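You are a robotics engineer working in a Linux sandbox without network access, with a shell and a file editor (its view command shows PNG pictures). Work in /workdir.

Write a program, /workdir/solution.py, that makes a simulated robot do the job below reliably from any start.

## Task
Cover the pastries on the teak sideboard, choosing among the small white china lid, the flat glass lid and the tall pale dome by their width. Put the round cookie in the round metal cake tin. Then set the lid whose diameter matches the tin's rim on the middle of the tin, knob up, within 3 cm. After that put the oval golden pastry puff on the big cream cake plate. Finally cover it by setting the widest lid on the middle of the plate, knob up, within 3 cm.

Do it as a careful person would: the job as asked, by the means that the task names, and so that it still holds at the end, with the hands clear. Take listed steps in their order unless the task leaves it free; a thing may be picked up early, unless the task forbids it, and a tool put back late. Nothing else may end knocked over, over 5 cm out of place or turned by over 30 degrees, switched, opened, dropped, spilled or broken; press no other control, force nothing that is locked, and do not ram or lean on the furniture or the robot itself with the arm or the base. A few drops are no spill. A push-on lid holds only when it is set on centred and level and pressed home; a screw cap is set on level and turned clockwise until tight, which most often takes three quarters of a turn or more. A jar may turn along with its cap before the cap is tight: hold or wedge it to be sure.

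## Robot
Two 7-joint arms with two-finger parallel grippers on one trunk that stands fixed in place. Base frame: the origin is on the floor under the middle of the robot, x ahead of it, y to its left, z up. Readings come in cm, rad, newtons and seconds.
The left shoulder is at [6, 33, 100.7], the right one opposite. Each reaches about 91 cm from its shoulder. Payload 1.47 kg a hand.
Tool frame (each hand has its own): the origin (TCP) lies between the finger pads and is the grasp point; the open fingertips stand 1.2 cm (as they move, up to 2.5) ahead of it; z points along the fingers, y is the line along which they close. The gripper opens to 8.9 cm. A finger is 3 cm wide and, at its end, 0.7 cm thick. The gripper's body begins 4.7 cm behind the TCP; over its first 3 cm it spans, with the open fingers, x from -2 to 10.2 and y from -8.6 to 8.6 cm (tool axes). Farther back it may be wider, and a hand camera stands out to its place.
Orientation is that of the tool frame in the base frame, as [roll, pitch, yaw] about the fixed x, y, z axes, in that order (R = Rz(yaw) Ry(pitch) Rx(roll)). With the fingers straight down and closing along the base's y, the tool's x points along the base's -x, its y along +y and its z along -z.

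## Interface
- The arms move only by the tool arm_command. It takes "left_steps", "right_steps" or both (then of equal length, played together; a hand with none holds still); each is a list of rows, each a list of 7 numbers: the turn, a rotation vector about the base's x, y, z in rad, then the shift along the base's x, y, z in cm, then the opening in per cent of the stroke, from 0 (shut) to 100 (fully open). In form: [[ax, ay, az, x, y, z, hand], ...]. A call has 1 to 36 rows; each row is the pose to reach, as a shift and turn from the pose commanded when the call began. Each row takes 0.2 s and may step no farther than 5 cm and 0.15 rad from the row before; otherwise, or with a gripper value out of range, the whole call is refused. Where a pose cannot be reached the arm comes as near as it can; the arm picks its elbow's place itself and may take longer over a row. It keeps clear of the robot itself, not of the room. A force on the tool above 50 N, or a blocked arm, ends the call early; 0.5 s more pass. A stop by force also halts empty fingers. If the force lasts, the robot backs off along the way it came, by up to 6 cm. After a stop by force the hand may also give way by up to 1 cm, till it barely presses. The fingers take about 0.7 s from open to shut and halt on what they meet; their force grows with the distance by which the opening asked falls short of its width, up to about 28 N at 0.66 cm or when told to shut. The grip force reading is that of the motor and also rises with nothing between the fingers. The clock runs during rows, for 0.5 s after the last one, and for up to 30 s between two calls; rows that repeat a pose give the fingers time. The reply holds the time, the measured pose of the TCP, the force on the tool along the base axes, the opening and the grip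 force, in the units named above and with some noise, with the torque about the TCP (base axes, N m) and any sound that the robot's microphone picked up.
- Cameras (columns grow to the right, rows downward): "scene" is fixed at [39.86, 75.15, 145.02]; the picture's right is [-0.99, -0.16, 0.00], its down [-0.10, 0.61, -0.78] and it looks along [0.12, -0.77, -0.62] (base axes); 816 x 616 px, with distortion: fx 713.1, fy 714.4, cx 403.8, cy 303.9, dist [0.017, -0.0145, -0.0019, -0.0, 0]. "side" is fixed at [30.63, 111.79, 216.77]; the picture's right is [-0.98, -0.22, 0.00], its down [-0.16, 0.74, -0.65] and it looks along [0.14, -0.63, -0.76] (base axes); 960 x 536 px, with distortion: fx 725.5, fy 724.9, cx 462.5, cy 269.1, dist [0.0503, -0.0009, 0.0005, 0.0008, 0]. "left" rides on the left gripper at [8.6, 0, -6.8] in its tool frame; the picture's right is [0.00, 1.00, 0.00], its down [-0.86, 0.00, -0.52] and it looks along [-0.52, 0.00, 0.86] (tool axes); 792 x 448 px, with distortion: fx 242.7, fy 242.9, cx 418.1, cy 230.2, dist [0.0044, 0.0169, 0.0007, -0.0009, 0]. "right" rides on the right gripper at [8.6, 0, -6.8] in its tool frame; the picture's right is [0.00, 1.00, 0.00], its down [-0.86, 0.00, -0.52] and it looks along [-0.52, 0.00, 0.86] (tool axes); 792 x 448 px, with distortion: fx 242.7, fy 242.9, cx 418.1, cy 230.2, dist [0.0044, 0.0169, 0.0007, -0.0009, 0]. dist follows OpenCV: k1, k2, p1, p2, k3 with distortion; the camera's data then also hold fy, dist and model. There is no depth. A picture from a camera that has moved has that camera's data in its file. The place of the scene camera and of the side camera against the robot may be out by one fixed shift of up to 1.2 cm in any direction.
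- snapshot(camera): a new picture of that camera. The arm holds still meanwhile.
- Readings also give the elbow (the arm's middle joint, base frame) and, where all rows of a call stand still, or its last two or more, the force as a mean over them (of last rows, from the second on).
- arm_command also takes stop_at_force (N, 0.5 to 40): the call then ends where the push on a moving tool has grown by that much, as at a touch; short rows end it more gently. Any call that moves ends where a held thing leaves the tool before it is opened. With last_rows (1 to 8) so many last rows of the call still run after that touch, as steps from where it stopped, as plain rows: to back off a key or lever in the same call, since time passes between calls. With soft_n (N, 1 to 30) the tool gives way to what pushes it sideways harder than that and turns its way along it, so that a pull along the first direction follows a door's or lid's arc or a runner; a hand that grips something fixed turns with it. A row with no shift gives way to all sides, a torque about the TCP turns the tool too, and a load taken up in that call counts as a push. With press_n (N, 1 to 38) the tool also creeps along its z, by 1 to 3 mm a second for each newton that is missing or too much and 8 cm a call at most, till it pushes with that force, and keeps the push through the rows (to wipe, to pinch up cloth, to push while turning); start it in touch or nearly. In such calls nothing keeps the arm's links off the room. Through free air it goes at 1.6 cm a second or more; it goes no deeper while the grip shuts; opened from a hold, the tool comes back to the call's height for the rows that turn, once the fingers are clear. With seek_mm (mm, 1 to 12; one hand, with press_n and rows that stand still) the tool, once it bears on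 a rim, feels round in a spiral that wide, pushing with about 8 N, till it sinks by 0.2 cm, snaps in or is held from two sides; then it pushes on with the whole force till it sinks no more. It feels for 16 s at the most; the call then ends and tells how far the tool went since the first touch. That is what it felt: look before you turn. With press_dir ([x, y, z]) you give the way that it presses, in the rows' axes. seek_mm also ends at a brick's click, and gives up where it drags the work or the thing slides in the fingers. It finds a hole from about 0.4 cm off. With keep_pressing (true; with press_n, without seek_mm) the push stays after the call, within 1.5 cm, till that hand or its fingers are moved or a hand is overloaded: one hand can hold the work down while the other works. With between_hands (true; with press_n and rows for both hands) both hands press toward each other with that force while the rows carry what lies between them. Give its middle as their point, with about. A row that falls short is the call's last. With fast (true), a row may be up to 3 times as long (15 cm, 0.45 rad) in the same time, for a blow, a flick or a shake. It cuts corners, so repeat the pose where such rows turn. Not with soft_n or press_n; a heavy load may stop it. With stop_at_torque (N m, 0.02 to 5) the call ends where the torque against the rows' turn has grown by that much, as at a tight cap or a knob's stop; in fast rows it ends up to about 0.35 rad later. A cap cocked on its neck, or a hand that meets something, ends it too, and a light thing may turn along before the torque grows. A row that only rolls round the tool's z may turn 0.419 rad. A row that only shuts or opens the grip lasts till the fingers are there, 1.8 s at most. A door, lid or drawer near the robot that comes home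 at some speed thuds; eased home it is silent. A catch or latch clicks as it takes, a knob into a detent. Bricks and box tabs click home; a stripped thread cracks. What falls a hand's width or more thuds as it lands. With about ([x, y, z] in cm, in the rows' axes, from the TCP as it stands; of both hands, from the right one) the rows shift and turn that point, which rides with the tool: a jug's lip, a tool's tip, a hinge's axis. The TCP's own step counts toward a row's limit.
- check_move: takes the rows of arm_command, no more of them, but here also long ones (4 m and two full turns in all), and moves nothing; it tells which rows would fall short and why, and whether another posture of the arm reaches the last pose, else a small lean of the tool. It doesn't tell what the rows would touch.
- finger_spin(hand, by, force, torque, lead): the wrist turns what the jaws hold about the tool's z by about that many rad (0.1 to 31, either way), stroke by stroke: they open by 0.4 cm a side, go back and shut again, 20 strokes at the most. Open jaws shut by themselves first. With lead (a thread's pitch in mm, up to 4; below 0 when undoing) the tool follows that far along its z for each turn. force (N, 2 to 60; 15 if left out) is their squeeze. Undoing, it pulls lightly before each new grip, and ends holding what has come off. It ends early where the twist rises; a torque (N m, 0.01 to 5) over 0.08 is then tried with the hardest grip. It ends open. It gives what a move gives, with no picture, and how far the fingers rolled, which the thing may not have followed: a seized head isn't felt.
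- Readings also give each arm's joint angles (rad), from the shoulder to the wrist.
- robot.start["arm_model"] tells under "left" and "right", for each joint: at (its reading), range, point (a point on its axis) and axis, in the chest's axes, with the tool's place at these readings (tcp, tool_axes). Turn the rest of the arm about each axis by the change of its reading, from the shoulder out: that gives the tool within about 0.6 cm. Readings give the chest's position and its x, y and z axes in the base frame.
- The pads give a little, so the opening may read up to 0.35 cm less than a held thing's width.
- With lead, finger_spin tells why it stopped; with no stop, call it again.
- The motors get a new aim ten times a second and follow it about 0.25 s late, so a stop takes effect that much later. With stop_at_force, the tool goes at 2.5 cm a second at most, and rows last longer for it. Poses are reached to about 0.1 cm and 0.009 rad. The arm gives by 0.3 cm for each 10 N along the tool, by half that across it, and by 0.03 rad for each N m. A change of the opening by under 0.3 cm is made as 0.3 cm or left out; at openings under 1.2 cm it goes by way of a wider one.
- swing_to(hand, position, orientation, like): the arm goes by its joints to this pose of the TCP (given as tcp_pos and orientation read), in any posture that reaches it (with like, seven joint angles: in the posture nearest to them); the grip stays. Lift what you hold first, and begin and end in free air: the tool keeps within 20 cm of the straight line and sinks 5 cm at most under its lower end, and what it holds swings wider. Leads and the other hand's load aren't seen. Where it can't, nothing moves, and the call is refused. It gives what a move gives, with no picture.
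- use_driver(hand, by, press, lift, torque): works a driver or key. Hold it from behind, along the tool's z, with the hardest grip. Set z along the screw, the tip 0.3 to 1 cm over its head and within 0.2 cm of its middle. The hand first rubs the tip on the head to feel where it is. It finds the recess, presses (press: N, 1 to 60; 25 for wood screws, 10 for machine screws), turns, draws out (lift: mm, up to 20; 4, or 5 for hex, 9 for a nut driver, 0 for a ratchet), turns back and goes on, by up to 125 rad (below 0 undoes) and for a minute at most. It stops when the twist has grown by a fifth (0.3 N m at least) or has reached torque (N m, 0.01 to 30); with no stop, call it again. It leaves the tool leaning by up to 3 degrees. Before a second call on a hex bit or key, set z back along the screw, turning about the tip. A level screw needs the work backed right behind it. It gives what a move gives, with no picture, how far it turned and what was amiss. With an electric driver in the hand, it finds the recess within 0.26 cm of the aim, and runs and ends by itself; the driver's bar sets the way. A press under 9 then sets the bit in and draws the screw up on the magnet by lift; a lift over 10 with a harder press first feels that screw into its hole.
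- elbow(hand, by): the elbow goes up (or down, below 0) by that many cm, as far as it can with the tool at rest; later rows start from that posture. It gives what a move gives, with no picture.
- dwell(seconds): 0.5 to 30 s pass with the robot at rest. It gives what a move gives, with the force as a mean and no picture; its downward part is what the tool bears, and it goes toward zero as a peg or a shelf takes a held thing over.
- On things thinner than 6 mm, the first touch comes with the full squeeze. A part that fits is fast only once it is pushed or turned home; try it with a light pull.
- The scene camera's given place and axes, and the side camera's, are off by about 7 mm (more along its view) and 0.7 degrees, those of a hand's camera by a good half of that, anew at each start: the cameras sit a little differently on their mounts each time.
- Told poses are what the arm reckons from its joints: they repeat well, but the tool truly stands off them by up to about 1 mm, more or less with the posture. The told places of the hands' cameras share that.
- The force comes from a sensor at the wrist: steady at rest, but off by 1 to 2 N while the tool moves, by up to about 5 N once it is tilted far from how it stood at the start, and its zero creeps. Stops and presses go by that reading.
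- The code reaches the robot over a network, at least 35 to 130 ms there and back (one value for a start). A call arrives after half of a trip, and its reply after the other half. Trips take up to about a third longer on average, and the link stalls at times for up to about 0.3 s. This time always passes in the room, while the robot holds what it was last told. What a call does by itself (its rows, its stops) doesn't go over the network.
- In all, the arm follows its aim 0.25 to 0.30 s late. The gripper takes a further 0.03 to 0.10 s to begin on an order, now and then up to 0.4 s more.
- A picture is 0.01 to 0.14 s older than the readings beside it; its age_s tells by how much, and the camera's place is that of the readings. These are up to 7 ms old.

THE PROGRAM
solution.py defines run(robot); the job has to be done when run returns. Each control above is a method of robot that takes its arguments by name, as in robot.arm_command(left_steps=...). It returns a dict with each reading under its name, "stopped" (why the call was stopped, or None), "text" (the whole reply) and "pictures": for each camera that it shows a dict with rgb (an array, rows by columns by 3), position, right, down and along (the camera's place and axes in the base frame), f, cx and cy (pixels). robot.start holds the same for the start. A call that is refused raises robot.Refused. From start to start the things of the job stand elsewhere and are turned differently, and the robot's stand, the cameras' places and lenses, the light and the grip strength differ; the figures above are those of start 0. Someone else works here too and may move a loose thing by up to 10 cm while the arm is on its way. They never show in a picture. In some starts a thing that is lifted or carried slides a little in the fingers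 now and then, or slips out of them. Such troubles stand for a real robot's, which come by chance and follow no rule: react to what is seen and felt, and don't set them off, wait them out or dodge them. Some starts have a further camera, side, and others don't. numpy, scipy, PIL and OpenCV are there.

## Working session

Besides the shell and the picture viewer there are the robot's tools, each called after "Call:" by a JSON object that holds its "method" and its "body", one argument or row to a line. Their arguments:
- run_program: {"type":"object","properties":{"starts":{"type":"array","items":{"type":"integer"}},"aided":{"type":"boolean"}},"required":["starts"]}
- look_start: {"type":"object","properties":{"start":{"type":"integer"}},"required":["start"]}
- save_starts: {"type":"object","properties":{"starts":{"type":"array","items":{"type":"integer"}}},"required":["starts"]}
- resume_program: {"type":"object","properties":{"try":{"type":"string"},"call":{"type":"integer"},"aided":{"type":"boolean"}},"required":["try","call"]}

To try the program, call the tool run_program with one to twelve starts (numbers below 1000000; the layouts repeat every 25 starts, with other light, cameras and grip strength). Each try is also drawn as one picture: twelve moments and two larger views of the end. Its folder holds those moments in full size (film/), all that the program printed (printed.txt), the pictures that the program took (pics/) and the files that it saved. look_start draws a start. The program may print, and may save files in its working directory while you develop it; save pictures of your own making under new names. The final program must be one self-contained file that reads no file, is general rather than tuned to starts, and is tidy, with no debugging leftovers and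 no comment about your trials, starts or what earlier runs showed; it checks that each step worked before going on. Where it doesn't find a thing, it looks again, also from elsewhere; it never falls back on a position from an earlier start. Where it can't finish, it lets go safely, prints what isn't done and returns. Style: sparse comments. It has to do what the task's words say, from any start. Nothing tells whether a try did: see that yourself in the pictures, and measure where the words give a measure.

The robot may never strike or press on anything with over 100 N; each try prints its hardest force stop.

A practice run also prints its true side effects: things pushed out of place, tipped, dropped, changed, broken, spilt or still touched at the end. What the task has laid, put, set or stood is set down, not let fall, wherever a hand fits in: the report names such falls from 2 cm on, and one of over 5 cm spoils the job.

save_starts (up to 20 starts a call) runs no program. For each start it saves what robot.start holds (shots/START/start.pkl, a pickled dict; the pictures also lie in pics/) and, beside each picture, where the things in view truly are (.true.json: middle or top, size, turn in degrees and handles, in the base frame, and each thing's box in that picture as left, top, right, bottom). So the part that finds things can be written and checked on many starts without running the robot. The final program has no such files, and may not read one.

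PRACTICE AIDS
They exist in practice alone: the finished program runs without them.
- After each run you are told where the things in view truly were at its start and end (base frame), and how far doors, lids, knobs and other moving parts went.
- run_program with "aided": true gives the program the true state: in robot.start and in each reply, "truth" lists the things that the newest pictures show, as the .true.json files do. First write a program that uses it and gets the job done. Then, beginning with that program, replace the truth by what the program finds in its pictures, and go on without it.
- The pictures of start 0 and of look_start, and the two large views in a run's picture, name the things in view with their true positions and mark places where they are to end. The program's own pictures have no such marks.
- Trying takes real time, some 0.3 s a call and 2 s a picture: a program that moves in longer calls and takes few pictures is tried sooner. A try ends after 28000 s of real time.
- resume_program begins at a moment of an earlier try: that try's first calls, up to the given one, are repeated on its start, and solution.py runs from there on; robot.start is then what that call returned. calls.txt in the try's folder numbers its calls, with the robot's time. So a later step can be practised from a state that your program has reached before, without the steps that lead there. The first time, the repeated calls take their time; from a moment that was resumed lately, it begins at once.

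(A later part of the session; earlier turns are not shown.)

```bash
cd /workdir && ls && cat build.sh && cat dg.sh && ls runs | tail -20 && cat runs/072_start2021/trace.txt | head -120
```

```text
__pycache__
around.sh
ba.pkl
ba1.py
ba2.py
bak
build.sh
camz.py
carve.py
chk.py
chk2.py
chk3.py
ck.sh
ckcmp.py
ckfake.py
ckg.py
cls.py
data.py
dbg.py
dg.sh
ev1.pkl
ev1.py
ev2.py
ev3.py
fake.py
fin.py
fin2.py
fp.py
fp2.py
fq.sh
kn.py
lib_dev.py
lm.py
lm2.py
m.png
m2.png
mkdrop.py
mont.py
moved.py
ortho.py
ortho2.py
ov.py
parts
pics
pl.py
probe.py
r1.txt
r2.txt
replay.py
rm1.py
rm2.py
rp.py
runs
shots
slides.py
slips.py
solution.py
src
start0
sub.py
sv.py
tin1.py
tin2.py
tr.sh
upmap.py
v
wb.py
#!/bin/bash
cd /workdir/src; cat a_model.py b_view.py c_motion.py c_sight.py d_job.py > ../solution.py
for p in "$@"; do cat $p.py >> ../solution.py; done
cd ..; python -m py_compile solution.py && wc -l solution.py
#!/bin/bash
# digest: choices, bumps, stops
for r in "$@"; do echo "== $r"; awk '/^PLAN [a-z]/{p[$0]=1; last[$2 substr($3,1,1) substr($4,1,1)]=$0} /^CHOSE/{printf "%s ", $2 ($2=="glass"?$4:$3); next} /^Try|^Stop|^DRAW|^SEEK/{printf "\n   %s\n", substr($0,1,60); next}
/^#/{ g=$0; sub(/.*gap /,"",g); split(g,a," "); f=a[2]+0; s=$0; sub(/ F\[.*/,"",s); gsub(/  */," ",s);
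 if ($0 ~ /left the|blocked|fell|above/) printf "\n   %s gap %s %s LEFT", s, a[1], a[2];
 else if ($0 ~ /changed by/ && f<1 && $4!="n" && a[1]>4.5 && a[1]<6.2) printf "\n   %s BUMP\n", s;
 else if (f>1.5 && pf<=1.5) printf "\n   %s gap %s %s\n", s, a[1], a[2]; pf=f }' runs/$r/trace.txt | grep -v '^ *$'; done
058_start4002
059_start4002
060_start4002
061_start4002
062_start4002
063_start4002
064_start4002
065_start4002
066_start4002
067_start4002
068_start4002
069_start4002
070_start4002
071_start4002
072_start2021
072_start3035
072_start4002
072_start4004
072_start4009
072_start4010
   FIT dome v4 #0 1.14 (was 0.00) [ 67.53 -23.66  83.  ] yaw 0 lean [0. 0.] moved 0.0 err 0.4 tilt 0 cpu 0.3
   FIT glass lid v4 #0 0.67 (was 0.00) [73.37 -3.3  83.  ] yaw 0 lean [0. 0.] moved 0.0 err 0.9 tilt 0 cpu 0.7
   FIT china lid v4 #0 1.59 (was 0.00) [46.93 37.56 83.  ] yaw 0 lean [0. 0.] moved 0.0 err 0.6 tilt 0 cpu 0.3
   FIT plate v4 #0 1.29 (was 0.00) [57.83 20.37 83.  ] yaw 0 lean [0. 0.] moved 0.0 err 0.4 tilt 0 cpu 0.2
   FIT tin v4 #0 0.72 (was 0.00) [53.62 -4.76 83.  ] yaw 0 lean [0. 0.] moved 0.0 err 0.5 tilt 0 cpu 0.2
   FIT puff v4 #0 1.31 (was 0.00) [ 51.33 -30.11  83.  ] yaw -11 lean [0. 0.] moved 0.0 err 0.5 tilt 0 cpu 0.5
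   FIT cookie v4 #0 1.32 (was 0.00) [ 52.3  -19.82  83.  ] yaw 0 lean [0. 0.] moved 0.0 err 0.4 tilt 0 cpu 0.2
#1 7.6 r n7 [ 26.51 -35.51 113.33] [ -0.   2. 160.] F[0.0, -0.1, 0.0] gap 8.88 0.0N  
#2 10.9 l n13 [ 45.06   5.07 108.27] [ -1.   8. -88.] F[0.0, -0.3, -0.2] gap 8.88 0.0N  
#3 13.9 l n12 [ 52.63   0.43 112.19] [ 0. 16. -4.] F[-0.2, 0.1, 0.1] gap 8.88 0.1N  
   FIT dome v1 #4 0.78 (was 0.63) [ 67.69 -24.3   83.  ] yaw 0 lean [0. 0.] moved 0.7 err 0.3 tilt 0 cpu 0.0
   FIT glass lid v1 #4 0.73 (was 0.30) [73.97 -4.15 83.  ] yaw 0 lean [0. 0.] moved 1.0 err 0.2 tilt 0 cpu 0.0
   FIT china lid v1 #4 1.11 (was 0.67) [47.32 36.45 83.  ] yaw 0 lean [0. 0.] moved 1.2 err 0.6 tilt 0 cpu 0.0
   FIT plate v1 #4 0.94 (was 0.79) [58.01 19.61 83.  ] yaw 0 lean [0. 0.] moved 0.8 err 0.4 tilt 0 cpu 0.0
   FIT tin v1 #4 0.83 (was 0.80) [53.88 -5.13 83.  ] yaw 0 lean [0. 0.] moved 0.5 err 0.2 tilt 0 cpu 0.0
   FIT puff v1 #4 0.99 (was 0.76) [ 51.51 -30.9   83.  ] yaw -13 lean [0. 0.] moved 0.8 err 0.5 tilt 0 cpu 0.0
   FIT cookie v1 #4 0.95 (was 0.91) [ 52.25 -20.31  83.  ] yaw 0 lean [0. 0.] moved 0.5 err 0.4 tilt 0 cpu 0.0
ROOM [ 40.01 -35.19   0.  ] -0.6 {'scene': array([-0.81, -0.44, -1.35]), 'right': array([0.16, 0.21, 0.42]), 'left': array([ 0.03, -0.06,  0.33]), 'side': array([ 0.53, -0.6 ,  0.79])} {'left': np.float64(0.9203034281402395), 'right': np.float64(0.6714428836290479)} [np.float64(4.8), np.float64(4.2), np.float64(18.0), np.float64(27.4), np.float64(8.2), np.float64(18.8), np.float64(20.7)]
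PLAN cookie left cost 23.2 hd 123 tilt -2 roll 0 swing -4 shy 0.0 short 0.0 aside [-1.03  1.18] span 4.9 skew -57 V [0. 0.] H [-0.  5.  6.  6.  6.  6.  7.  7.  7.  7.] cpu 0.25
CHOSE cookie l23
#5 19.5 l n19 [ 51.03 -18.8   95.3 ] [ -0.  -2. 123.] F[0.1, 0.5, 0.0] gap 6.48 0.1N  
   FIT cookie v1 #8 0.89 (was 0.88) [ 52.58 -20.04  83.  ] yaw 0 lean [0. 0.] moved 0.4 err 0.1 tilt 0 cpu 0.0
   FIT puff v3 #8 0.72 (was 0.71) [ 51.41 -30.62  83.  ] yaw -12 lean [0. 0.] moved 0.3 err 0.4 tilt 0 cpu 0.4
   FIT tin v3 #8 0.75 (was 0.75) [53.9  -5.04 83.  ] yaw 0 lean [0. 0.] moved 0.1 err 0.1 tilt 0 cpu 0.2
   FIT plate v3 #8 1.39 (was 1.39) [58.22 19.57 83.  ] yaw 0 lean [0. 0.] moved 0.2 err 0.5 tilt 0 cpu 0.0
   FIT china lid v3 #8 1.33 (was 1.32) [47.49 36.6  83.  ] yaw 0 lean [0. 0.] moved 0.2 err 0.6 tilt 0 cpu 0.1
   FIT glass lid v3 #8 0.88 (was 0.76) [74.02 -4.7  83.  ] yaw 0 lean [0. 0.] moved 0.6 err 0.7 tilt 0 cpu 0.5
   FIT dome v3 #8 1.12 (was 1.11) [ 67.45 -24.3   83.  ] yaw 0 lean [0. 0.] moved 0.2 err 0.4 tilt 0 cpu 0.1
#9 24.5 l n3 [ 52.49 -19.87  88.32] [  0.  -3. 123.] F[-0.1, 0.3, -0.1] gap 6.48 0.1N  
   FIT cookie v1 #10 0.89 (was 0.89) [ 52.53 -20.06  83.  ] yaw 0 lean [0. 0.] moved 0.1 err 0.1 tilt 0 cpu 0.0
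#11 26.5 l n6 [ 52.42 -20.06  86.19] [ -0.  -2. 123.] F[-0.1, 0.1, -0.1] gap 6.48 0.0N  
#12 28.6 l n8 [ 52.57 -19.93  85.02] [  0.  -2. 123.] F[0.0, 0.5, 0.6] gap 6.48 0.6N in row 8 (left hand): the force on the tool changed by as much as was asked; the commanded pose now li 
#13 30.3 l n1 [ 52.52 -19.92  85.2 ] [  0.  -3. 123.] F[0.1, 0.2, -0.1] gap 6.48 0.1N  
   FIT puff v3 #16 0.35 (was 0.33) [ 51.82 -30.62  83.  ] yaw -20 lean [0. 0.] moved 0.4 err 0.3 tilt 0 cpu 0.4
   FIT tin v3 #16 0.55 (was 0.54) [53.82 -5.12 83.  ] yaw 0 lean [0. 0.] moved 0.1 err 0.2 tilt 0 cpu 0.2
   FIT plate v3 #16 1.39 (was 1.39) [58.28 19.56 83.  ] yaw 0 lean [0. 0.] moved 0.3 err 0.5 tilt 0 cpu 0.0
   FIT china lid v3 #16 1.34 (was 1.33) [47.48 36.59 83.  ] yaw 0 lean [0. 0.] moved 0.2 err 0.6 tilt 0 cpu 0.1
   FIT glass lid v3 #16 0.86 (was 0.85) [74.03 -4.74 83.  ] yaw 0 lean [0. 0.] moved 0.0 err 0.7 tilt 0 cpu 0.4
   FIT dome v3 #16 0.94 (was 0.93) [ 67.34 -24.48  83.  ] yaw 0 lean [0. 0.] moved 0.4 err 0.6 tilt 0 cpu 0.5
   FIT cookie v1 #16 0.91 (was 0.89) [ 52.53 -20.06  83.  ] yaw 0 lean [0. 0.] moved 0.0 err 0.1 tilt 0 cpu 0.0
#17 34.0 l n1 [ 52.52 -19.95  85.32] [  0.  -3. 123.] F[-0.8, 0.9, 2.6] gap 5.0 0.3N  
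#18 34.8 l n1 [ 52.54 -19.96  85.35] [  0.  -3. 123.] F[-0.1, 0.9, 3.3] gap 4.84 4.6N  
#19 36.4 l n1 [ 52.54 -19.95  85.42] [ -0.  -3. 123.] F[-0.4, 0.4, 1.1] gap 4.28 0.2N in row 1 (left hand): the held thing left the tool; the commanded pose is now the measured one crash
#20 38.0 l n1 [ 52.54 -19.94  85.46] [ -0.  -3. 123.] F[-0.2, 0.4, 0.9] gap 3.88 0.0N  
#21 39.5 l n1 [ 52.55 -19.93  85.49] [ -0.  -3. 123.] F[-0.4, 0.4, 1.7] gap 3.48 0.3N  
#22 41.1 l n1 [ 52.6  -19.92  85.52] [  0.  -3. 123.] F[-0.5, 1.6, 2.8] gap 3.08 0.1N  
#23 42.7 l n1 [ 52.61 -19.95  85.54] [ -0.  -3. 123.] F[0.5, 0.8, 2.8] gap 2.68 0.0N  
Trying again: the fingers missed the cookie
#24 43.9 l n1 [ 52.57 -19.95  85.41] [ -0.  -3. 123.] F[0.0, 0.3, 0.0] gap 5.88 0.1N  
#25 45.3 l n3 [ 52.47 -19.68  95.45] [ -0.  -3. 123.] F[-0.3, 0.5, 0.2] gap 5.88 0.0N  
   FIT cookie v3 #28 0.33 (was 0.13) [53.76  1.4  83.3 ] yaw 0 lean [0. 0.] moved 21.4 err 19126.2 tilt 0 cpu 0.3
   FIT puff v3 #28 0.97 (was 0.94) [ 51.52 -30.74  83.  ] yaw -18 lean [0. 0.] moved 0.2 err 0.4 tilt 0 cpu 0.1
   FIT tin v3 #28 0.77 (was 0.74) [53.87 -5.05 83.  ] yaw 0 lean [0. 0.] moved 0.1 err 0.1 tilt 0 cpu 0.2
   FIT plate v3 #28 1.39 (was 1.39) [58.28 19.57 83.  ] yaw 0 lean [0. 0.] moved 0.3 err 0.5 tilt 0 cpu 0.1
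   FIT china lid v3 #28 1.35 (was 1.34) [47.48 36.59 83.  ] yaw 0 lean [0. 0.] moved 0.2 err 0.6 tilt 0 cpu 0.1
   FIT glass lid v3 #28 0.85 (was 0.84) [74.02 -4.7  83.  ] yaw 0 lean [0. 0.] moved 0.0 err 0.7 tilt 0 cpu 0.5
   FIT dome v3 #28 1.04 (was 1.03) [ 67.39 -24.19  83.  ] yaw 0 lean [0. 0.] moved 0.3 err 0.4 tilt 0 cpu 0.1
SEEK cookie
#29 51.9 l n21 [ 45.93 -13.93 107.04] [  0.  15. -21.] F[0.1, 0.5, -0.2] gap 5.88 0.1N  
   FIT cookie v3 #32 0.33 (was 0.17) [54.02  1.29 83.3 ] yaw 0 lean [0. 0.] moved 21.3 err 19126.1 tilt 0 cpu 0.2
#33 54.4 l n6 [ 54.72  -0.63 108.54] [-0. 13.  1.] F[-0.2, 0.4, -0.2] gap 5.88 0.1N  
   FIT cookie v3 #36 0.31 (was 0.15) [56.69  0.57 83.3 ] yaw 0 lean [0. 0.] moved 21.0 err 19125.4 tilt 0 cpu 0.2
#37 57.4 l n7 [ 49.92 -19.72 107.07] [ 0. 23. -4.] F[-0.1, 0.2, 0.2] gap 5.88 0.0N  
   FIT cookie v3 #40 0.31 (was 0.18) [53.77  1.36 83.3 ] yaw 0 lean [0. 0.] moved 21.4 err 19126.2 tilt 0 cpu 0.2
#41 61.6 l n14 [ 55.35  24.49 108.66] [-0. 11. -0.] F[-0.1, 0.7, 0.1] gap 5.88 0.1N  
   FIT cookie v3 #44 0.36 (was 0.00) [53.89  1.26 83.3 ] yaw 0 lean [0. 0.] moved 21.3 err 19126.1 tilt 0 cpu 0.2
PLAN cookie left cost 24.2 hd 1 tilt 2 roll 0 swing 1 shy 0.0 short 0.0 aside [-0.21  0.63] span 4.9 skew 1 V [0. 0.] H [5. 5. 5. 6. 6. 6. 7. 7. 7. 7.] cpu 0.25
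PLAN cookie right cost 24.7 hd 179 tilt -2 roll 0 swing -1 shy 0.0 short 0.0 aside [0.17 0.69] span 4.9 skew -1 V [0. 0.] H [5. 5. 5. 6. 6. 6. 7. 7. 7. 7.] cpu 0.34
CHOSE cookie r25
#45 66.1 l n9 [ 26.17  34.68 112.62] [-0. 10.  6.] F[0.0, 0.5, 0.0] gap 5.88 0.1N  
#46 70.1 r n16 [53.81  1.96 95.54] [ -0.  -1. 179.] F[-0.2, 0.3, -0.2] gap 6.48 0.0N  
   FIT cookie v1 #49 0.11 (was -0.00) [59.03  6.93 84.1 ] yaw 0 lean [0. 0.] moved 7.7 err 19131.7 tilt 0 cpu 0.1
   FIT puff v3 #49 0.54 (was 0.43) [ 51.1  -29.85  83.  ] yaw 52 lean [0. 0.] moved 1.1 err 0.8 tilt 0 cpu 0.3
   FIT tin v3 #49 0.84 (was 0.81) [53.86 -4.97 83.  ] yaw 0 lean [0. 0.] moved 0.2 err 0.1 tilt 0 cpu 0.1
   FIT plate v3 #49 1.41 (was 1.41) [58.17 19.66 83.  ] yaw 0 lean [0. 0.] moved 0.2 err 0.4 tilt 0 cpu 0.0
   FIT china lid v3 #49 1.46 (was 1.45) [47.48 36.58 83.  ] yaw 0 lean [0. 0.] moved 0.2 err 0.6 tilt 0 cpu 0.1
   FIT glass lid v3 #49 0.88 (was 0.88) [74.02 -4.7  83.  ] yaw 0 lean [0. 0.] moved 0.0 err 0.7 tilt 0 cpu 0.4
   FIT dome v3 #49 0.70 (was 0.69) [ 67.39 -24.47  83.  ] yaw 0 lean [0. 0.] moved 0.4 err 0.6 tilt 0 cpu 0.4
   FIT cookie v3 #52 0.32 (was 0.21) [ 54.4  -20.36  83.  ] yaw 0 lean [0. 0.] moved 21.6 err 19105.5 tilt 0 cpu 0.3
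   FIT puff v3 #52 0.54 (was 0.43) [ 51.12 -29.92  83.  ] yaw 51 lean [0. 0.] moved 1.1 err 0.8 tilt 0 cpu 0.3
   FIT tin v3 #52 0.83 (was 0.81) [53.86 -4.97 83.  ] yaw 0 lean [0. 0.] moved 0.2 err 0.1 tilt 0 cpu 0.1
   FIT plate v3 #52 1.42 (was 1.42) [58.17 19.67 83.  ] yaw 0 lean [0. 0.] moved 0.2 err 0.4 tilt 0 cpu 0.0
   FIT china lid v3 #52 1.47 (was 1.46) [47.48 36.58 83.  ] yaw 0 lean [0. 0.] moved 0.2 err 0.6 tilt 0 cpu 0.1
   FIT glass lid v3 #52 0.88 (was 0.87) [74.02 -4.7  83.  ] yaw 0 lean [0. 0.] moved 0.0 err 0.7 tilt 0 cpu 0.3
   FIT dome v3 #52 0.70 (was 0.69) [ 67.31 -24.49  83.  ] yaw 0 lean [0. 0.] moved 0.4 err 0.6 tilt 0 cpu 0.4
SEEK cookie
#53 77.5 r n13 [ 49.57   1.47 101.32] [ 0.  5. 89.] F[-0.1, 0.2, 0.1] gap 6.48 0.2N  
#54 80.6 r n12 [ 48.72   0.93 107.9 ] [-0. 14.  2.] F[0.2, 0.0, 0.0] gap 6.48 0.0N  
   FIT cookie v3 #57 0.25 (was 0.22) [55.05  1.27 83.3 ] yaw 0 lean [0. 0.] moved 1.2 err 19126.1 tilt 0 cpu 0.3
#58 82.6 r n3 [ 52.4   -0.91 106.62] [-0. 17.  3.] F[-0.1, 0.2, 0.0] gap 6.48 0.0N  
   FIT cookie v3 #61 0.23 (was 0.21) [55.05  1.27 83.3 ] yaw 0 lean [0. 0.] moved 1.2 err 19126.1 tilt 0 cpu 0.2
#62 85.4 r n7 [ 52.9  -20.47 108.  ] [ 0. 16.  0.] F[-0.1, 0.6, 0.1] gap 6.48 0.1N  
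   FIT cookie v3 #65 0.24 (was 0.22) [55.07  1.27 83.3 ] yaw 0 lean [0. 0.] moved 1.2 err 19126.1 tilt 0 cpu 0.3
#66 90.0 r n15 [ 51.56  22.77 105.87] [ 0. 23.  8.] F[0.2, 0.3, -0.2] gap 6.48 0.1N  
   FIT cookie v3 #69 0.22 (was 0.13) [56.17  1.12 83.3 ] yaw 0 lean [0. 0.] moved 2.3 err 19125.9 tilt 0 cpu 0.3
#70 93.7 r n10 [ 64.98  -4.97 108.2 ] [-0. 17. -3.] F[0.0, 0.2, 0.1] gap 6.48 0.0N  
   FIT cookie v3 #73 0.26 (was 0.20) [ 54.98 -20.26  83.  ] yaw 0 lean [0. 0.] moved 21.5 err 19105.6 tilt 0 cpu 0.3
Stopped: the cookie is nowhere to be seen. Not done: cookie into the tin; matching lid on the tin; puff onto the plate; widest lid on the plate.
```

```bash
cd /workdir && wc -l src/* && cat src/c_motion.py
```

```text
  323 src/a_model.py
   71 src/aided.py
   21 src/aided_tail.py
  112 src/b_view.py
  156 src/c_motion.py
  206 src/c_sight.py
  415 src/d_job.py
   65 src/dev.py
   11 src/exp1.py
   42 src/exp2.py
   28 src/exp3.py
   11 src/exp4.py
   18 src/exp5.py
   25 src/exp6.py
   27 src/exp7.py
   24 src/inject.py
    1 src/noside.py
 1556 total


class Body:
    """The robot's readings, and moves that keep clear of the room."""

    def __init__(self, robot):
        self.robot, self.reading = robot, robot.start
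        self.arms = {hand: Arm(robot.start, hand) for hand in HANDS}
        self.asked = {hand: min(self.gap(hand), STROKE) for hand in HANDS}
        self.things = known_things()
        self.room, self.hand = None, "left"

    def gap(self, hand):
        return self.reading[hand + "_finger_gap"]

    def squeeze(self, hand):
        return self.reading[hand + "_finger_force"]

    def joints(self, hand):
        return np.array(self.reading[hand + "_joint angles"])

    def bearing(self, hand, point):
        """Direction of a point from the shoulder: the heading at which the wrist is in mid range."""
        x, y = point[:2] - self.arms[hand].points[0, :2]
        return np.arctan2(y, x)

    def pose(self, hand):
        """The measured pose, its heading counted the way round that the wrist is wound."""
        tcp, (roll, pitch, yaw) = np.array(self.reading[hand + "_tcp_pos"]), self.reading[hand + "_orientation"]
        wound = self.bearing(hand, tcp) + self.arms[hand].side * self.joints(hand)[6]
        return np.array([*tcp, wrap(roll - np.pi), -pitch, wound + wrap(yaw - wound)])

    def bulk(self, hand):
        middles, radii = self.arms[hand].spheres(self.arms[hand].forward(self.joints(hand)[None]), self.gap(hand))
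        return middles[0], radii

    def solids(self, but=None):
        parts = [part for thing in self.things if thing.at is not None and thing is not but for part in thing.solids()]
        return np.r_[self.room.furniture, np.reshape(parts, (-1, 8))]

    def parked(self, hand):
        """Solids that stand for an arm when it is parked."""
        x, y, _ = HOMES[hand]
        return np.array([[x, y, 126, 0, 0, 16, 8, 0], [5, 1.1 * y, 118, 0, 0, 24, 14, 0]])

    def send(self, hand, rows, **guard):
        openings = np.full(len(rows), 100 * np.clip(self.asked[hand] / STROKE, 0, 1))
        self.reading = self.robot.arm_command(**{hand + "_steps": np.c_[rows, openings].tolist()}, **guard)
        return self.reading["stopped"]

    def set_gap(self, hand, gap):
        self.asked[hand] = float(gap)
        self.send(hand, np.zeros((1, 6)))

    def move(self, hand, keys, stride=3.5, **guard):
        """Go through the key poses; gives the reason if the arm stopped early."""
        here = self.pose(hand)
        poses = between(np.vstack([here, keys]), stride, 0.13)
        most = 36 if np.ptp(poses[:, 5]) < 2 else 22     # rows a call, which must turn by less than half a circle
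        for part in np.array_split(poses, -(-len(poses) // most)):
            turns = Rotation.from_matrix(tool_axes(part) @ tool_axes(here).T).as_rotvec()
            stopped = self.send(hand, np.c_[turns, part[:, :3] - here[:3]], **guard)
            here = self.pose(hand)
            if stopped:
                return stopped
            if np.abs((here - part[-1]) * [1, 1, 1, 10, 10, 10]).max() > 0.8:
                return "the arm fell short"
        return None

    def nearest(self, hand, way):
        return np.linalg.norm(way - self.pose(hand), axis=1).argmin()

    def go(self, hand, keys):
        """Move through free air; if the arm is stopped, it goes back a little the way it came."""
        way = np.vstack([self.pose(hand), between(np.vstack([self.pose(hand), keys]), 3.5, 0.13)])
        stopped = self.move(hand, keys)
        if stopped:
            self.move(hand, way[self.nearest(hand, way)::-1][:4])
            raise Stuck(stopped)

    def strain(self, hand, keys, gap, solids, lead_in=False, margin=0):
        """Cost of leading the hand through key poses [path, key, pose]: closeness to solids and lack of reach.

        The shoulder's dead point is avoided too, since the elbow may leave it to either side.
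        """
        arm, keys = self.arms[hand], np.concatenate([np.tile(self.pose(hand), (len(keys), 1, 1)), keys], 1)
        skip = between(keys[:, :2], 9, 0.5).shape[1] - 1 if lead_in else 0
        frames, misses = arm.follow(self.joints(hand), between(keys, 9, 0.5))
        middles, radii = arm.spheres([part[:, skip:] for part in frames], np.reshape(gap, (-1, 1)))
        clear = np.stack([(outside(*gaps) - radii.astype(np.float32)).min(-1) for gaps in self.room.gaps(middles, solids)], -1)
        close = np.maximum(0, 3.5 - clear) ** 2
        spare = arm.reach - np.linalg.norm(frames[2][:, skip:, 5] - arm.points[0], axis=-1).max(1)
        axes = np.moveaxis(frames[3], 2, 0)
        dead = np.sqrt(np.abs(1 - (axes[0] * axes[2]).sum(-1) ** 2) + (axes[1] * axes[3]).sum(-1) ** 2).min(1)
        return (close.max(1).sum(1) + 2 * close.mean(1).sum(1) + 200 * np.maximum(0, margin - clear.min((1, 2)))
                + 600 * np.maximum(0, 0.5 - dead) ** 2 + 10 * np.maximum(0, 1.5 - spare) ** 2
                + 400 * np.maximum(0, misses[:, skip:].max(1) - 0.1) + 3 * misses.max(1))

    def travel(self, hand, goal, but=None):
        """Take the empty hand to a pose by the clearest way with two turning points."""
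        here, (middles, radii) = self.pose(hand), self.bulk(other(hand))
        keep = radii > 1.9
        solids = np.r_[self.solids(but), np.c_[middles, 0 * middles[:, :2], radii + 1, radii + 1, 0 * radii][keep][::2]]

        def keys(trials):
            shares = np.array([[1 / 3], [2 / 3]])
            vias = here + shares * (goal - here) + trials.reshape(-1, 2, 6)
            vias[..., 2] = np.maximum(vias[..., 2], TOP + 10)
            return np.concatenate([vias, np.tile(goal, (len(trials), 1, 1))], 1)

        def cost(trials):
            legs = np.diff(keys(trials), axis=1, prepend=np.tile(here, (len(trials), 1, 1)))
            rows = np.maximum(np.linalg.norm(legs[..., :3], axis=-1) / 3.5, np.linalg.norm(legs[..., 3:], axis=-1) / 0.13)
            return self.strain(hand, keys(trials), self.gap(hand), solids) + 0.3 * rows.sum(1)

        reach = np.tile([14, 14, 12, 0.1, 0.5, 0.6], 2)
        best, value = search(cost, -reach, reach, usual=0, size=64)
        if value > 2 * HOPELESS:
            raise Stuck(f"no clear way for the {hand} hand")
        self.go(hand, keys(best[None])[0])

    def park(self, hand):
        """Draw a hand back beside its shoulder, out of the other's way."""
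        home, here = HOMES[hand], self.pose(hand)
        if np.linalg.norm(here[:3] - home) < 12:
            return

        def cost(trials):
            effort = np.linalg.norm(trials[:, :3] - home, axis=1) + 3 * np.abs(trials[:, 3:] - here[3:]).sum(1)
            return self.strain(hand, trials[:, None], self.gap(hand), self.solids(), lead_in=True) + effort

        self.travel(hand, search(cost, [*home - 6, 0, -0.2, -2.8], [*home + 6, 0, 0.5, 2.8], size=48)[0])

    def take_up(self, hand):
        self.park(other(hand))
        self.hand = hand

    def watch(self, point, height):
        """Bring a hand camera to look down on a point from about this height, its picture lying along the sideboard."""
        def cost(hand, trials):
            tool, solids = tool_axes(trials), np.r_[self.solids(), self.parked(other(hand))]
            ray = point - eye_of(trials)
            aim = (ray * (tool @ [-0.28, 0, 0.96])).sum(1) / np.linalg.norm(ray, axis=1)
            view = 600 * (1 - aim) + 25 * (ray[:, :2] ** 2).sum(1) / height ** 2 + 0.2 * (ray[:, 2] + height) ** 2
            return (self.strain(hand, trials[:, None], self.gap(hand), solids, lead_in=True) + view
                    + 12 * (trials[:, 5] - self.room.heading) ** 2)

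        low, high = [*point + [-35, -25, height - 22], 0, 0, -2.5], [*point + [5, 25, height], 0, 0.9, 2.5]
        plans = {hand: search(lambda trials: cost(hand, trials), low, high, size=64, rounds=6) for hand in HANDS}
        hand = min(HANDS, key=lambda hand: plans[hand][1] + 25 * (hand != self.hand))
        self.take_up(hand)
        self.travel(hand, plans[hand][0])


def other(hand):
    return HANDS[hand == "left"]
```

```bash
cd /workdir && cat src/d_job.py
```

```text
@dataclass
class Grip:
    hand: str
    thing: Thing
    heading: float
    tilt: float
    roll: float
    shy: float          # from 0 for a deep grip to 1 for the very fingertips
    swing: float        # turn between taking and setting down
    short: float        # how far short of the middle it is set down, to spare reach
    aside: np.ndarray   # shift of the hover pose
    path: list          # shifts and tips by which the thing is drawn out

    def __post_init__(self):
        self.facing = self.heading + np.arctan(np.tan(self.roll) * np.sin(self.tilt))     # of the pads, seen from above
        self.span = self.thing.span(self.facing)

    def pose(self, base, tip=0):
        return tipped(self.level(base, self.heading), base, np.add(self.thing.lean, tip))

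    def level(self, base, heading):
        return grip_pose(self.thing, base, self.roll, self.tilt, heading, self.span, self.shy)

    def hover(self):
        return backed_off(self.pose(self.thing.at), 6, 4) + self.aside

    def drawn_out(self):
        return [self.pose(self.thing.at + shift, tip) for shift, tip in self.path]

    def shaky(self):
        return self.span > 2.2 * self.thing.pinch[1] or abs(self.roll) > 0.15 or self.shy > 0.4


class Job(Sight):
    def __init__(self, robot):
        super().__init__(robot)
        self.mishaps, self.trail, self.shifted = [], [], []
        self.undone = ["cookie into the tin", "matching lid on the tin", "puff onto the plate", "widest lid on the plate"]

    def in_place(self, thing, vessel):
        if thing.lost or vessel.lost:
            return False
        off = thing.at - vessel.seat(thing)
        room = 2.0 if thing.knob else vessel.radius - thing.radius if vessel.height > 3 else 4.0
        return np.hypot(*off[:2]) < room and abs(off[2]) < 1 and np.hypot(*thing.lean) < 0.15

    def arch(self, thing, start, goal):
        """Heights over the straight way, at the SHARES, at which the thing clears what is beneath even if it slides in the fingers."""
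        if goal[2] == TOP:
            return 1.2 * SHARES
        solids = self.solids(thing)[len(FURNITURE):] * [1, 1, 1, 1, 1, 1, 1, 0]
        points = np.linspace(start, goal + 0 * start, 41, axis=-2)
        beneath = np.stack([level < thing.radius + 1.5 for level, _ in self.room.gaps(points, solids)], -1)
        ground = np.where(beneath, solids[:, 2] + solids[:, 5], TOP + 0.8).max(-1)
        steps = maximum_filter1d(ground, 11, mode="nearest") - points[..., 2]
        clearance = (2.6 if thing.knob else 1.6) + thing.radius * np.sin(np.hypot(*thing.lean))
        return np.concatenate([steps[..., ::5], ground[..., -1:] - goal[2]], -1) + clearance

    def way_out(self, thing, goal):
        """Shifts of the thing's base, and how it is tipped there, by which it is drawn out from what hems it in.

        A lid under the blind cannot be lifted far, so its near edge is raised to pass over the plate's rim.
        """
        solids, raised, start = self.solids(thing), 1.05 * UP[:3], thing.at + 2.6 * UP[:3]
        if goal[2] == TOP:
            return [(0 * raised if thing.knob else raised, 0)]

        def under_blind(places):
            return self.room.from_base(places)[..., 0] + thing.radius - FURNITURE[0, 0]

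        roofed = thing.height < 3 and under_blind(start) > 0
        fixed = np.arange(len(solids)) < len(FURNITURE)
        bottoms, tops = solids[:, 2] - solids[:, 5], solids[:, 2] + solids[:, 5]
        beside = (tops > start[2] - (0.6 if roofed else 2.4)) & (bottoms < start[2] + thing.height)
        above = fixed & (bottoms < start[2] + thing.height + 10)
        if thing.flat() or any(level < thing.radius - 1 for level, _ in self.room.gaps(thing.at, solids[beside & ~fixed])):
            return [(raised, 0), (start - thing.at, 0)]

        def places(trials):
            return start + bundle(trials[..., ::2], trials[..., 1::2], 0)

        def cost(trials):
            stops = np.concatenate([places(0 * trials[:, :2]), places(trials), np.tile(goal, (len(trials), 1, 1))], 1)
            points = np.linspace(stops[:, 1:], stops[:, :-1], 10, endpoint=False, axis=2)
            gaps = np.stack([level for level, _ in self.room.gaps(points, solids)], -1) - thing.radius
            close = np.maximum(0, 2.5 - gaps) ** 2 + 10 * np.maximum(0, 0.5 - gaps)
            tight = close[:, :2][..., beside].reshape(len(trials), 20, -1)
            cramped = (np.maximum(0, [[6], [14]] - (gaps[:, :2, 0][..., above] + thing.radius)) * [[0.6], [0.25]]) ** 2
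            brink = np.maximum(0, thing.radius + 5 - self.room.from_base(stops[:, 1:3])[..., 0]) ** 2
            return ((tight.max(1) + tight.mean(1)).sum(1) + 3 * close[:, 1, 0][:, above].sum(1) + cramped.sum((1, 2))
                    + close[:, 2][..., above].max(1).sum(1) + 0.4 * self.arch(thing, stops[:, 2], goal).mean(1)
                    + 0.5 * brink.sum(1) + 0.15 * np.linalg.norm(np.diff(stops[:, :3], axis=1), axis=-1).sum(1))

        stops = places(search(cost, [-5, -5, -18, -18], [5, 5, 18, 18], usual=0, size=256, rounds=6)[0])
        tips = roofed * np.clip(0.22 - 0.04 * under_blind(stops), 0, 0.3)
        shifts = stops - thing.at + np.outer(thing.radius * np.sin(tips), UP[:3])
        return [(raised, 0), *zip(shifts, np.outer(tips, self.room.turn[:2, 1])), (shifts[-1], 0)]

    def way_over(self, grip, pose, start, goal):
        """From a pose that holds the thing at `start`: the poses along its arch, on the goal, and drawn back."""
        toward = (self.arms[grip.hand].points[0] - goal) * [1, 1, 0]
        down = grip.level(goal + np.multiply.outer(grip.short, toward / np.linalg.norm(toward)), grip.heading + grip.swing)
        way = [pose + share * (down - pose) + rise * UP for share, rise in zip(SHARES, self.arch(grip.thing, start, goal))]
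        return [*way, down, backed_off(down, 5, 5)]

    def plan_grip(self, hand, thing, goal, path, size):
        """The best way for this hand to take the thing and to set it down, with its cost."""
        solids = np.r_[self.solids(thing), self.parked(other(hand))]
        easy, here = self.bearing(hand, thing.at), self.pose(hand)
        tilts, roll, liking = ((0, 1.35), 0, 0.8) if thing.knob else ((-0.65, 1.0), 0.25, 0)
        if thing.flat():
            tilts, roll = (-0.5, 0.5), 0

        def grips(trials):
            return Grip(hand, thing, *trials.T[:6], bundle(*trials.T[6:], 0, 0, 0, 0), path)

        def cost(trials):
            grip = grips(trials)
            keys = [grip.hover(), grip.pose(thing.at), *grip.drawn_out()]
            keys += self.way_over(grip, keys[-1], thing.at + path[-1][0], goal)
            length, width = thing.pinch[:2]
            slant = (length ** 2 - width ** 2) * np.sin(2 * (grip.facing - thing.yaw)) * 2 / grip.span ** 2
            by_corners = (thing.flat() and goal[2] > TOP) * ramp(np.abs(grip.tilt), 0.11, 0.19)
            unease = ((8 if thing.knob else 20 if roll else 150) * (grip.tilt - liking) ** 2 + 30 * by_corners + 300 * grip.roll ** 2
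                      + np.abs(grip.swing) + 6 * grip.short ** 2 + 0.15 * (grip.aside ** 2).sum(-1) + np.abs(grip.heading - here[5])
                      + 100 * slant ** 2 + 8 * (grip.span - 2 * width) + 20 * grip.shy + 8 * self.screened(thing, eye_of(keys[0])))
            return self.strain(hand, np.stack(keys, 1), thing.opening(grip.facing), solids, True, thing.margin) + unease

        best, value = search(cost, [easy - 3, tilts[0], -roll, 0, -1.7, 0, -5, -5],
                             [easy + 3, tilts[1], roll, bool(thing.knob), 1.7, thing.leeway(), 5, 5],
                             [easy if thing.knob else np.nan, np.nan, np.nan, 0, self.bearing(hand, goal) - easy, 0, 0, 0], size, rounds=6)
        return grips(best), value

    def choose_grip(self, thing, goal):
        """Plan for the hand at work; search harder, and for the other hand, while no good plan is found."""
        plans, path = [], self.way_out(thing, goal)
        for hand, size, good in ((self.hand, 96, 25), (other(self.hand), 96, 40), (self.hand, 400, 60), (other(self.hand), 400, 0)):
            grip, value = self.plan_grip(hand, thing, goal, path, size)
            plans.append((value + 12 * (hand != self.hand) + 20 * self.mishaps.count((hand, thing)), value, grip))
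            rank, value, grip = min(plans, key=lambda plan: plan[0])
            if rank < good:
                break
        return grip, value

    def clearing(self, thing):
        """The most open spot nearby to which the thing could slide; for a flat one, where a hand can stand upright."""
        solids, shares = self.solids(thing), np.linspace(0, 1, 8)[:, None]
        standing = (solids[:, 2] - solids[:, 5] < thing.at[2] + thing.height) & (solids[:, 2] + solids[:, 5] > thing.at[2] + 0.5)

        def crowding(trials):
            places = thing.at + shares * bundle(*trials.T[:2], 0)[:, None]
            gaps = np.stack([level for level, _ in self.room.gaps(places, solids)], -1)
            scrape = np.maximum(0, np.minimum(gaps[:, 0], thing.radius + 1) - gaps.min(1))[:, standing]
            brink = np.maximum(0, thing.radius + 3.5 - self.room.from_base(places[:, -1])[:, 0])
            cost = (np.maximum(0, thing.radius + 8 - gaps[:, -1]) ** 2).sum(1) + 100 * (scrape.sum(1) + brink)
            if thing.flat():
                upright = grip_pose(thing, places[:, -1], 0, 0.1, trials[:, 2], thing.span(0), 0)[:, None]
                cost += 2 * np.min([self.strain(hand, upright, thing.opening(0), solids, lead_in=True) for hand in HANDS], 0, initial=40)
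            return cost + np.linalg.norm(trials[:, :2], axis=1)

        return np.append(thing.at[:2] + search(crowding, [-12, -12, -2.5], [12, 12, 2.5], size=192)[0][:2], TOP)

    def draw_out(self, thing, goal):
        """Slide a pastry that the fingers cannot get round to the goal, with shut fingertips on its top."""
        solids, shift, spot = self.solids(thing), (goal - thing.at) * [1, 1, 0], thing.at + [0, 0, thing.height]

        def poses(trials):
            touch = backed_off(bundle(*spot, 0, *trials.T), fingertip(0), 1.5 * np.abs(np.sin(trials[:, :1])))
            touch[:, :2] += (1.5 * np.sign(trials[:, 0]) * np.cos(trials[:, 0]))[:, None] * bundle(np.cos(trials[:, 1]), np.sin(trials[:, 1]))
            end = touch + np.r_[shift, 0, 0, 0]
            return np.stack([backed_off(touch, 3, 4), touch + 2.5 * UP, touch, end, backed_off(end, 3, 5)], 1)

        plans = {hand: search(lambda trials: self.strain(hand, poses(trials), 0, np.r_[solids, self.parked(other(hand))], True),
                              [0, -3], [1.1, 3], size=48) for hand in HANDS}
        hand = min(HANDS, key=lambda hand: plans[hand][1] + 15 * (hand != self.hand))
        if plans[hand][1] > HOPELESS:
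            raise Stuck(f"the {thing.name} is out of reach")
        hover, above, touch, end, clear = poses(plans[hand][0][None])[0]
        self.take_up(hand)
        self.asked[hand] = 0
        self.travel(hand, hover)
        if self.move(hand, [above, touch - UP], stride=0.4, stop_at_force=3) and self.pose(hand)[2] < touch[2] + 2:
            self.move(hand, self.pose(hand) + end - touch, stride=0.6, press_n=3, press_dir=[0, 0, -1])
            thing.at = goal
        self.move(hand, [self.pose(hand) + 2 * UP, backed_off(self.pose(hand), 3, 5)])

    def approach(self, grip):
        """Bring the open fingers round the thing, looking at each stage; False if anything there has moved."""
        hand, thing = grip.hand, grip.thing
        place, yaw = thing.at, thing.yaw
        self.take_up(hand)
        self.asked[hand] = float(thing.opening(grip.facing))
        self.travel(hand, grip.hover())
        views = self.views()
        self.look_again(thing, views[0])

        def undisturbed(leeway):
            turned = thing.oval and abs(wrap(2 * (thing.yaw - yaw))) > 0.45
            return not thing.lost and not turned and np.linalg.norm(thing.at - place) < leeway

        if self.check_others(thing, views) > 1 or not undisturbed(1.2):
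            return False
        clear = not self.move(hand, backed_off(grip.pose(thing.at), 2, 1), stop_at_force=8)
        self.look_again(thing, self.view(hand))
        if clear and undisturbed(1.5):
            place, clear = thing.at, self.settle(grip)
            views = self.views()
            self.check_others(thing, views)
            if self.check(thing, views[:1]) < 0.7 and clear:
                thing.at = place
                return True
        if not clear:
            self.mishaps.append((hand, thing))
            thing.margin = min(thing.margin + 0.3, 0.6)
        self.move(hand, backed_off(self.pose(hand), 4, 4))
        return False

    def settle(self, grip):
        """Lower the fingers round the thing; for a flat one, so far that they rest on the top once they are closed."""
        hand, thing = grip.hand, grip.thing
        pose = grip.pose(thing.at)
        if not thing.flat():
            self.move(hand, [backed_off(pose, 2, 1), pose], stride=0.5, stop_at_force=5)
            return np.linalg.norm((self.pose(hand) - pose)[:3]) < 0.4
        growth = fingertip(grip.span) - fingertip(self.gap(hand))
        self.move(hand, [backed_off(pose, 2, 1), pose + 0.8 * UP], stride=0.5, stop_at_force=5)
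        self.move(hand, pose - 0.7 * UP, stride=0.2, stop_at_force=3)
        touch = self.pose(hand)
        return touch[2] < pose[2] - growth + 0.45 and not self.move(hand, touch + (growth - 0.14) * UP)

    def holds(self, grip):
        return 1.1 * grip.thing.pinch[1] < self.gap(grip.hand) < grip.span + 0.8 and self.squeeze(grip.hand) > 1.6

    def pinch(self, grip):
        """Close on a brittle pastry until it is held with about 10 N.

        One step leads from no touch to a firm hold, since jaws that stall at a feeble touch may snap shut.
        """
        hand, thing = grip.hand, grip.thing
        gap = thing.span(grip.facing) + 0.1
        while gap > 1.1 * thing.pinch[1]:
            self.set_gap(hand, gap)
            force = self.squeeze(hand)
            if force > 5.5:
                return
            gap -= JAW_STEP + thing.give * gap * ramp(force, 3, 0)

    def carry(self, grip, keys, stride):
        """Take the held thing through the key poses, noting the way, and go on if it only shifts in the fingers."""
        hand, way = grip.hand, between(np.vstack([self.pose(grip.hand), keys]), stride, 0.13)
        while len(way):
            stopped = self.move(hand, way, stride=1.2 * stride)
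            passed = self.nearest(hand, way) + 1 if stopped else len(way)
            self.trail, way = [*self.trail, *way[:passed]], way[passed:]
            if self.holds(grip) and self.squeeze(hand) < 3:
                self.set_gap(hand, self.asked[hand] - JAW_STEP)
            if not self.holds(grip):
                raise Stuck(f"the {grip.thing.name} slipped out")
            if stopped and "left the tool" not in stopped:
                raise Stuck(stopped)
        grip.thing.at = self.held_at(grip)

    def lift(self, grip):
        self.held, self.trail = grip, [self.pose(grip.hand)]
        if grip.thing.knob:
            self.set_gap(grip.hand, 0)
        else:
            self.pinch(grip)
        if not self.holds(grip):
            raise Stuck(f"the fingers missed the {grip.thing.name}")
        keys = grip.drawn_out()
        self.carry(grip, keys[:1], 0.5)
        self.carry(grip, keys, 1.5)

    def cross(self, grip, goal):
        """Carry the held thing to just over the goal, turning as suits best now; gives the height for setting it down."""
        solids, pose, start = self.solids(grip.thing), self.pose(grip.hand), self.held_at(grip)
        turned = pose[5] - grip.heading

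        def cost(trials):
            grip.swing, grip.short = trials.T
            keys = np.stack(self.way_over(grip, pose, start, goal), 1)
            return self.strain(grip.hand, keys, grip.span + 1, solids) + np.abs(grip.swing - turned) + 6 * grip.short ** 2

        (grip.swing, grip.short), value = search(cost, [turned - 1.7, 0], [turned + 1.7, grip.thing.leeway()], size=32)
        if value > HOPELESS:
            raise Stuck(f"the place for the {grip.thing.name} is out of reach")
        *way, down, _ = self.way_over(grip, pose, start, goal)
        self.carry(grip, way, 3)
        return down[2]

    def deliver(self, grip, vessel):
        for _ in range(4):
            level = self.cross(grip, vessel.seat(grip.thing))
            if self.check(vessel, self.views()) < 0.8 and self.lower(grip, level):
                return
        vessel.lost = True
        raise Stuck(f"the {grip.thing.name} does not come to rest on the {vessel.name}")

    def lower(self, grip, level):
        """Go down until the held thing is borne; False if that is not felt with the hand at about this level.

        With a flat thing the hand stops just short, since fingertips that land tighten their grip.
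        """
        hand, flat, (force, creep) = grip.hand, grip.thing.flat(), (4.5, 0.2) if grip.thing.knob else (2, 0.07)
        for height, stride, push in ((1.8, 0.5, force + 2.5), (0.45, 2.5 * creep, force + 0.5), (0.25 if flat else -1, creep, force)):
            pose = self.pose(hand)
            touched = self.move(hand, pose + (level + height - pose[2]) * UP, stride=stride, stop_at_force=push)
            if not self.holds(grip):
                return True
        return (touched or flat) and self.pose(hand)[2] < level + 1.6

    def release(self):
        grip, self.held = self.held, None
        hand, thing = grip.hand, grip.thing
        thing.yaw += self.pose(hand)[5] - grip.heading
        thing.at, thing.lean, thing.lost, thing.fell = self.held_at(grip), (0, 0), True, not self.holds(grip)
        self.set_gap(hand, max(self.gap(hand), 2 * thing.pinch[1]) + (2.0 if thing.knob else 1.0))
        pose = self.pose(hand)
        self.move(hand, [backed_off(pose, 2, 1), backed_off(pose, 5, 5)])

    def held_at(self, grip):
        pose = self.pose(grip.hand)
        return pose[:3] - grip_pose(grip.thing, np.zeros(3), *pose[3:], grip.span, grip.shy)[:3]

    def put_back(self):
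        """After a mishap: take what is still held back along its way, and set it down where it was."""
        grip = self.held
        if self.holds(grip):
            self.move(grip.hand, [*self.trail[:0:-1], self.trail[0] + 1.8 * UP], stride=1.5)
            self.lower(grip, self.trail[0][2])
        self.release()

    def try_once(self, thing, vessel):
        """Carry the thing to the vessel or, if it cannot be held well where it lies, only into the open."""
        goal, direct, solids = vessel.seat(thing), True, self.solids(thing)
        grip, cost = self.choose_grip(thing, goal)
        awkward = (grip.shaky() or thing.flat() and cost > 40) and self.shifted.count(thing) < 2
        if (awkward or cost > HOPELESS) and thing.at[2] < TOP + 1.5:
            spot = self.clearing(thing)
            if np.linalg.norm(spot - thing.at) > 2:
                shifting, shifting_cost = self.choose_grip(thing, spot)
                if cost > HOPELESS or shifting_cost < cost + 30:
                    goal, direct, grip, cost = spot, False, shifting, shifting_cost
        if cost > HOPELESS:
            if direct or thing.knob:
                raise Stuck(f"the {thing.name} is out of reach")
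            self.draw_out(thing, goal)
        elif self.approach(grip):
            if np.abs(self.solids(thing) - solids).max() > 1:
                grip.path = self.way_out(thing, goal)
            self.lift(grip)
            if direct:
                self.deliver(grip, vessel)
            else:
                self.lower(grip, self.cross(grip, goal))
                self.shifted.append(thing)
            self.release()

    def bring(self, thing, vessel):
        """Put the thing in or on the vessel, and see that it is there. If it fell there, it is set down anew."""
        for tries_left in range(11, -1, -1):
            for item in (vessel, thing):
                if item.lost and not self.seek(item):
                    raise Stuck(f"the {item.name} is nowhere to be seen")
            if self.in_place(thing, vessel) and not (thing.fell and tries_left > 3):
                return
            if not tries_left:
                raise Stuck(f"the {thing.name} could not be brought to the {vessel.name}")
            try:
                self.try_once(thing, vessel)
            except Stuck as trouble:
                print(f"Trying again: {trouble}")
                self.mishaps.append((self.hand, thing))
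                if self.held:
                    self.put_back()
                else:
                    self.seek(thing)
            views = self.views()
            thing.lost = not self.find(thing, views)
            if not thing.lost:
                self.check(thing, views[:1])     # the hand's camera is the nearest, and has the last word
            self.check_others(thing, views)

    def do(self):
        self.survey()
        cookie, puff, tin, plate, *lids = self.things
        lids = [lid for lid in lids if lid.width]
        if len(lids) < 2 or not tin.width:
            raise Stuck("the tin and the lids could not be measured")
        fitting, widest = min(lids, key=lambda lid: abs(lid.width - tin.width)), max(lids, key=lambda lid: lid.width)
        if fitting is widest or abs(fitting.width - tin.width) > 2:
            raise Stuck("no lid of the tin's width is to be seen")
        steps = [(cookie, tin), (fitting, tin), (puff, plate), (widest, plate)]
        for thing, vessel in steps:
            self.bring(thing, vessel)
            self.undone.pop(0)
        self.undone = ["the last check of both lids"]
        self.watch(self.room.to_base(MIDDLE), 38)
        views = self.views()
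        for lid, vessel in steps[1::2]:
            lid.lost = not self.find(lid, views)
            self.bring(lid, vessel)


def run(robot):
    job = Job(robot)
    try:
        job.do()
    except (Stuck, robot.Refused) as trouble:
        if job.held:
            job.put_back()
        print(f"Stopped: {trouble}. Not done: {'; '.join(job.undone)}.")
```

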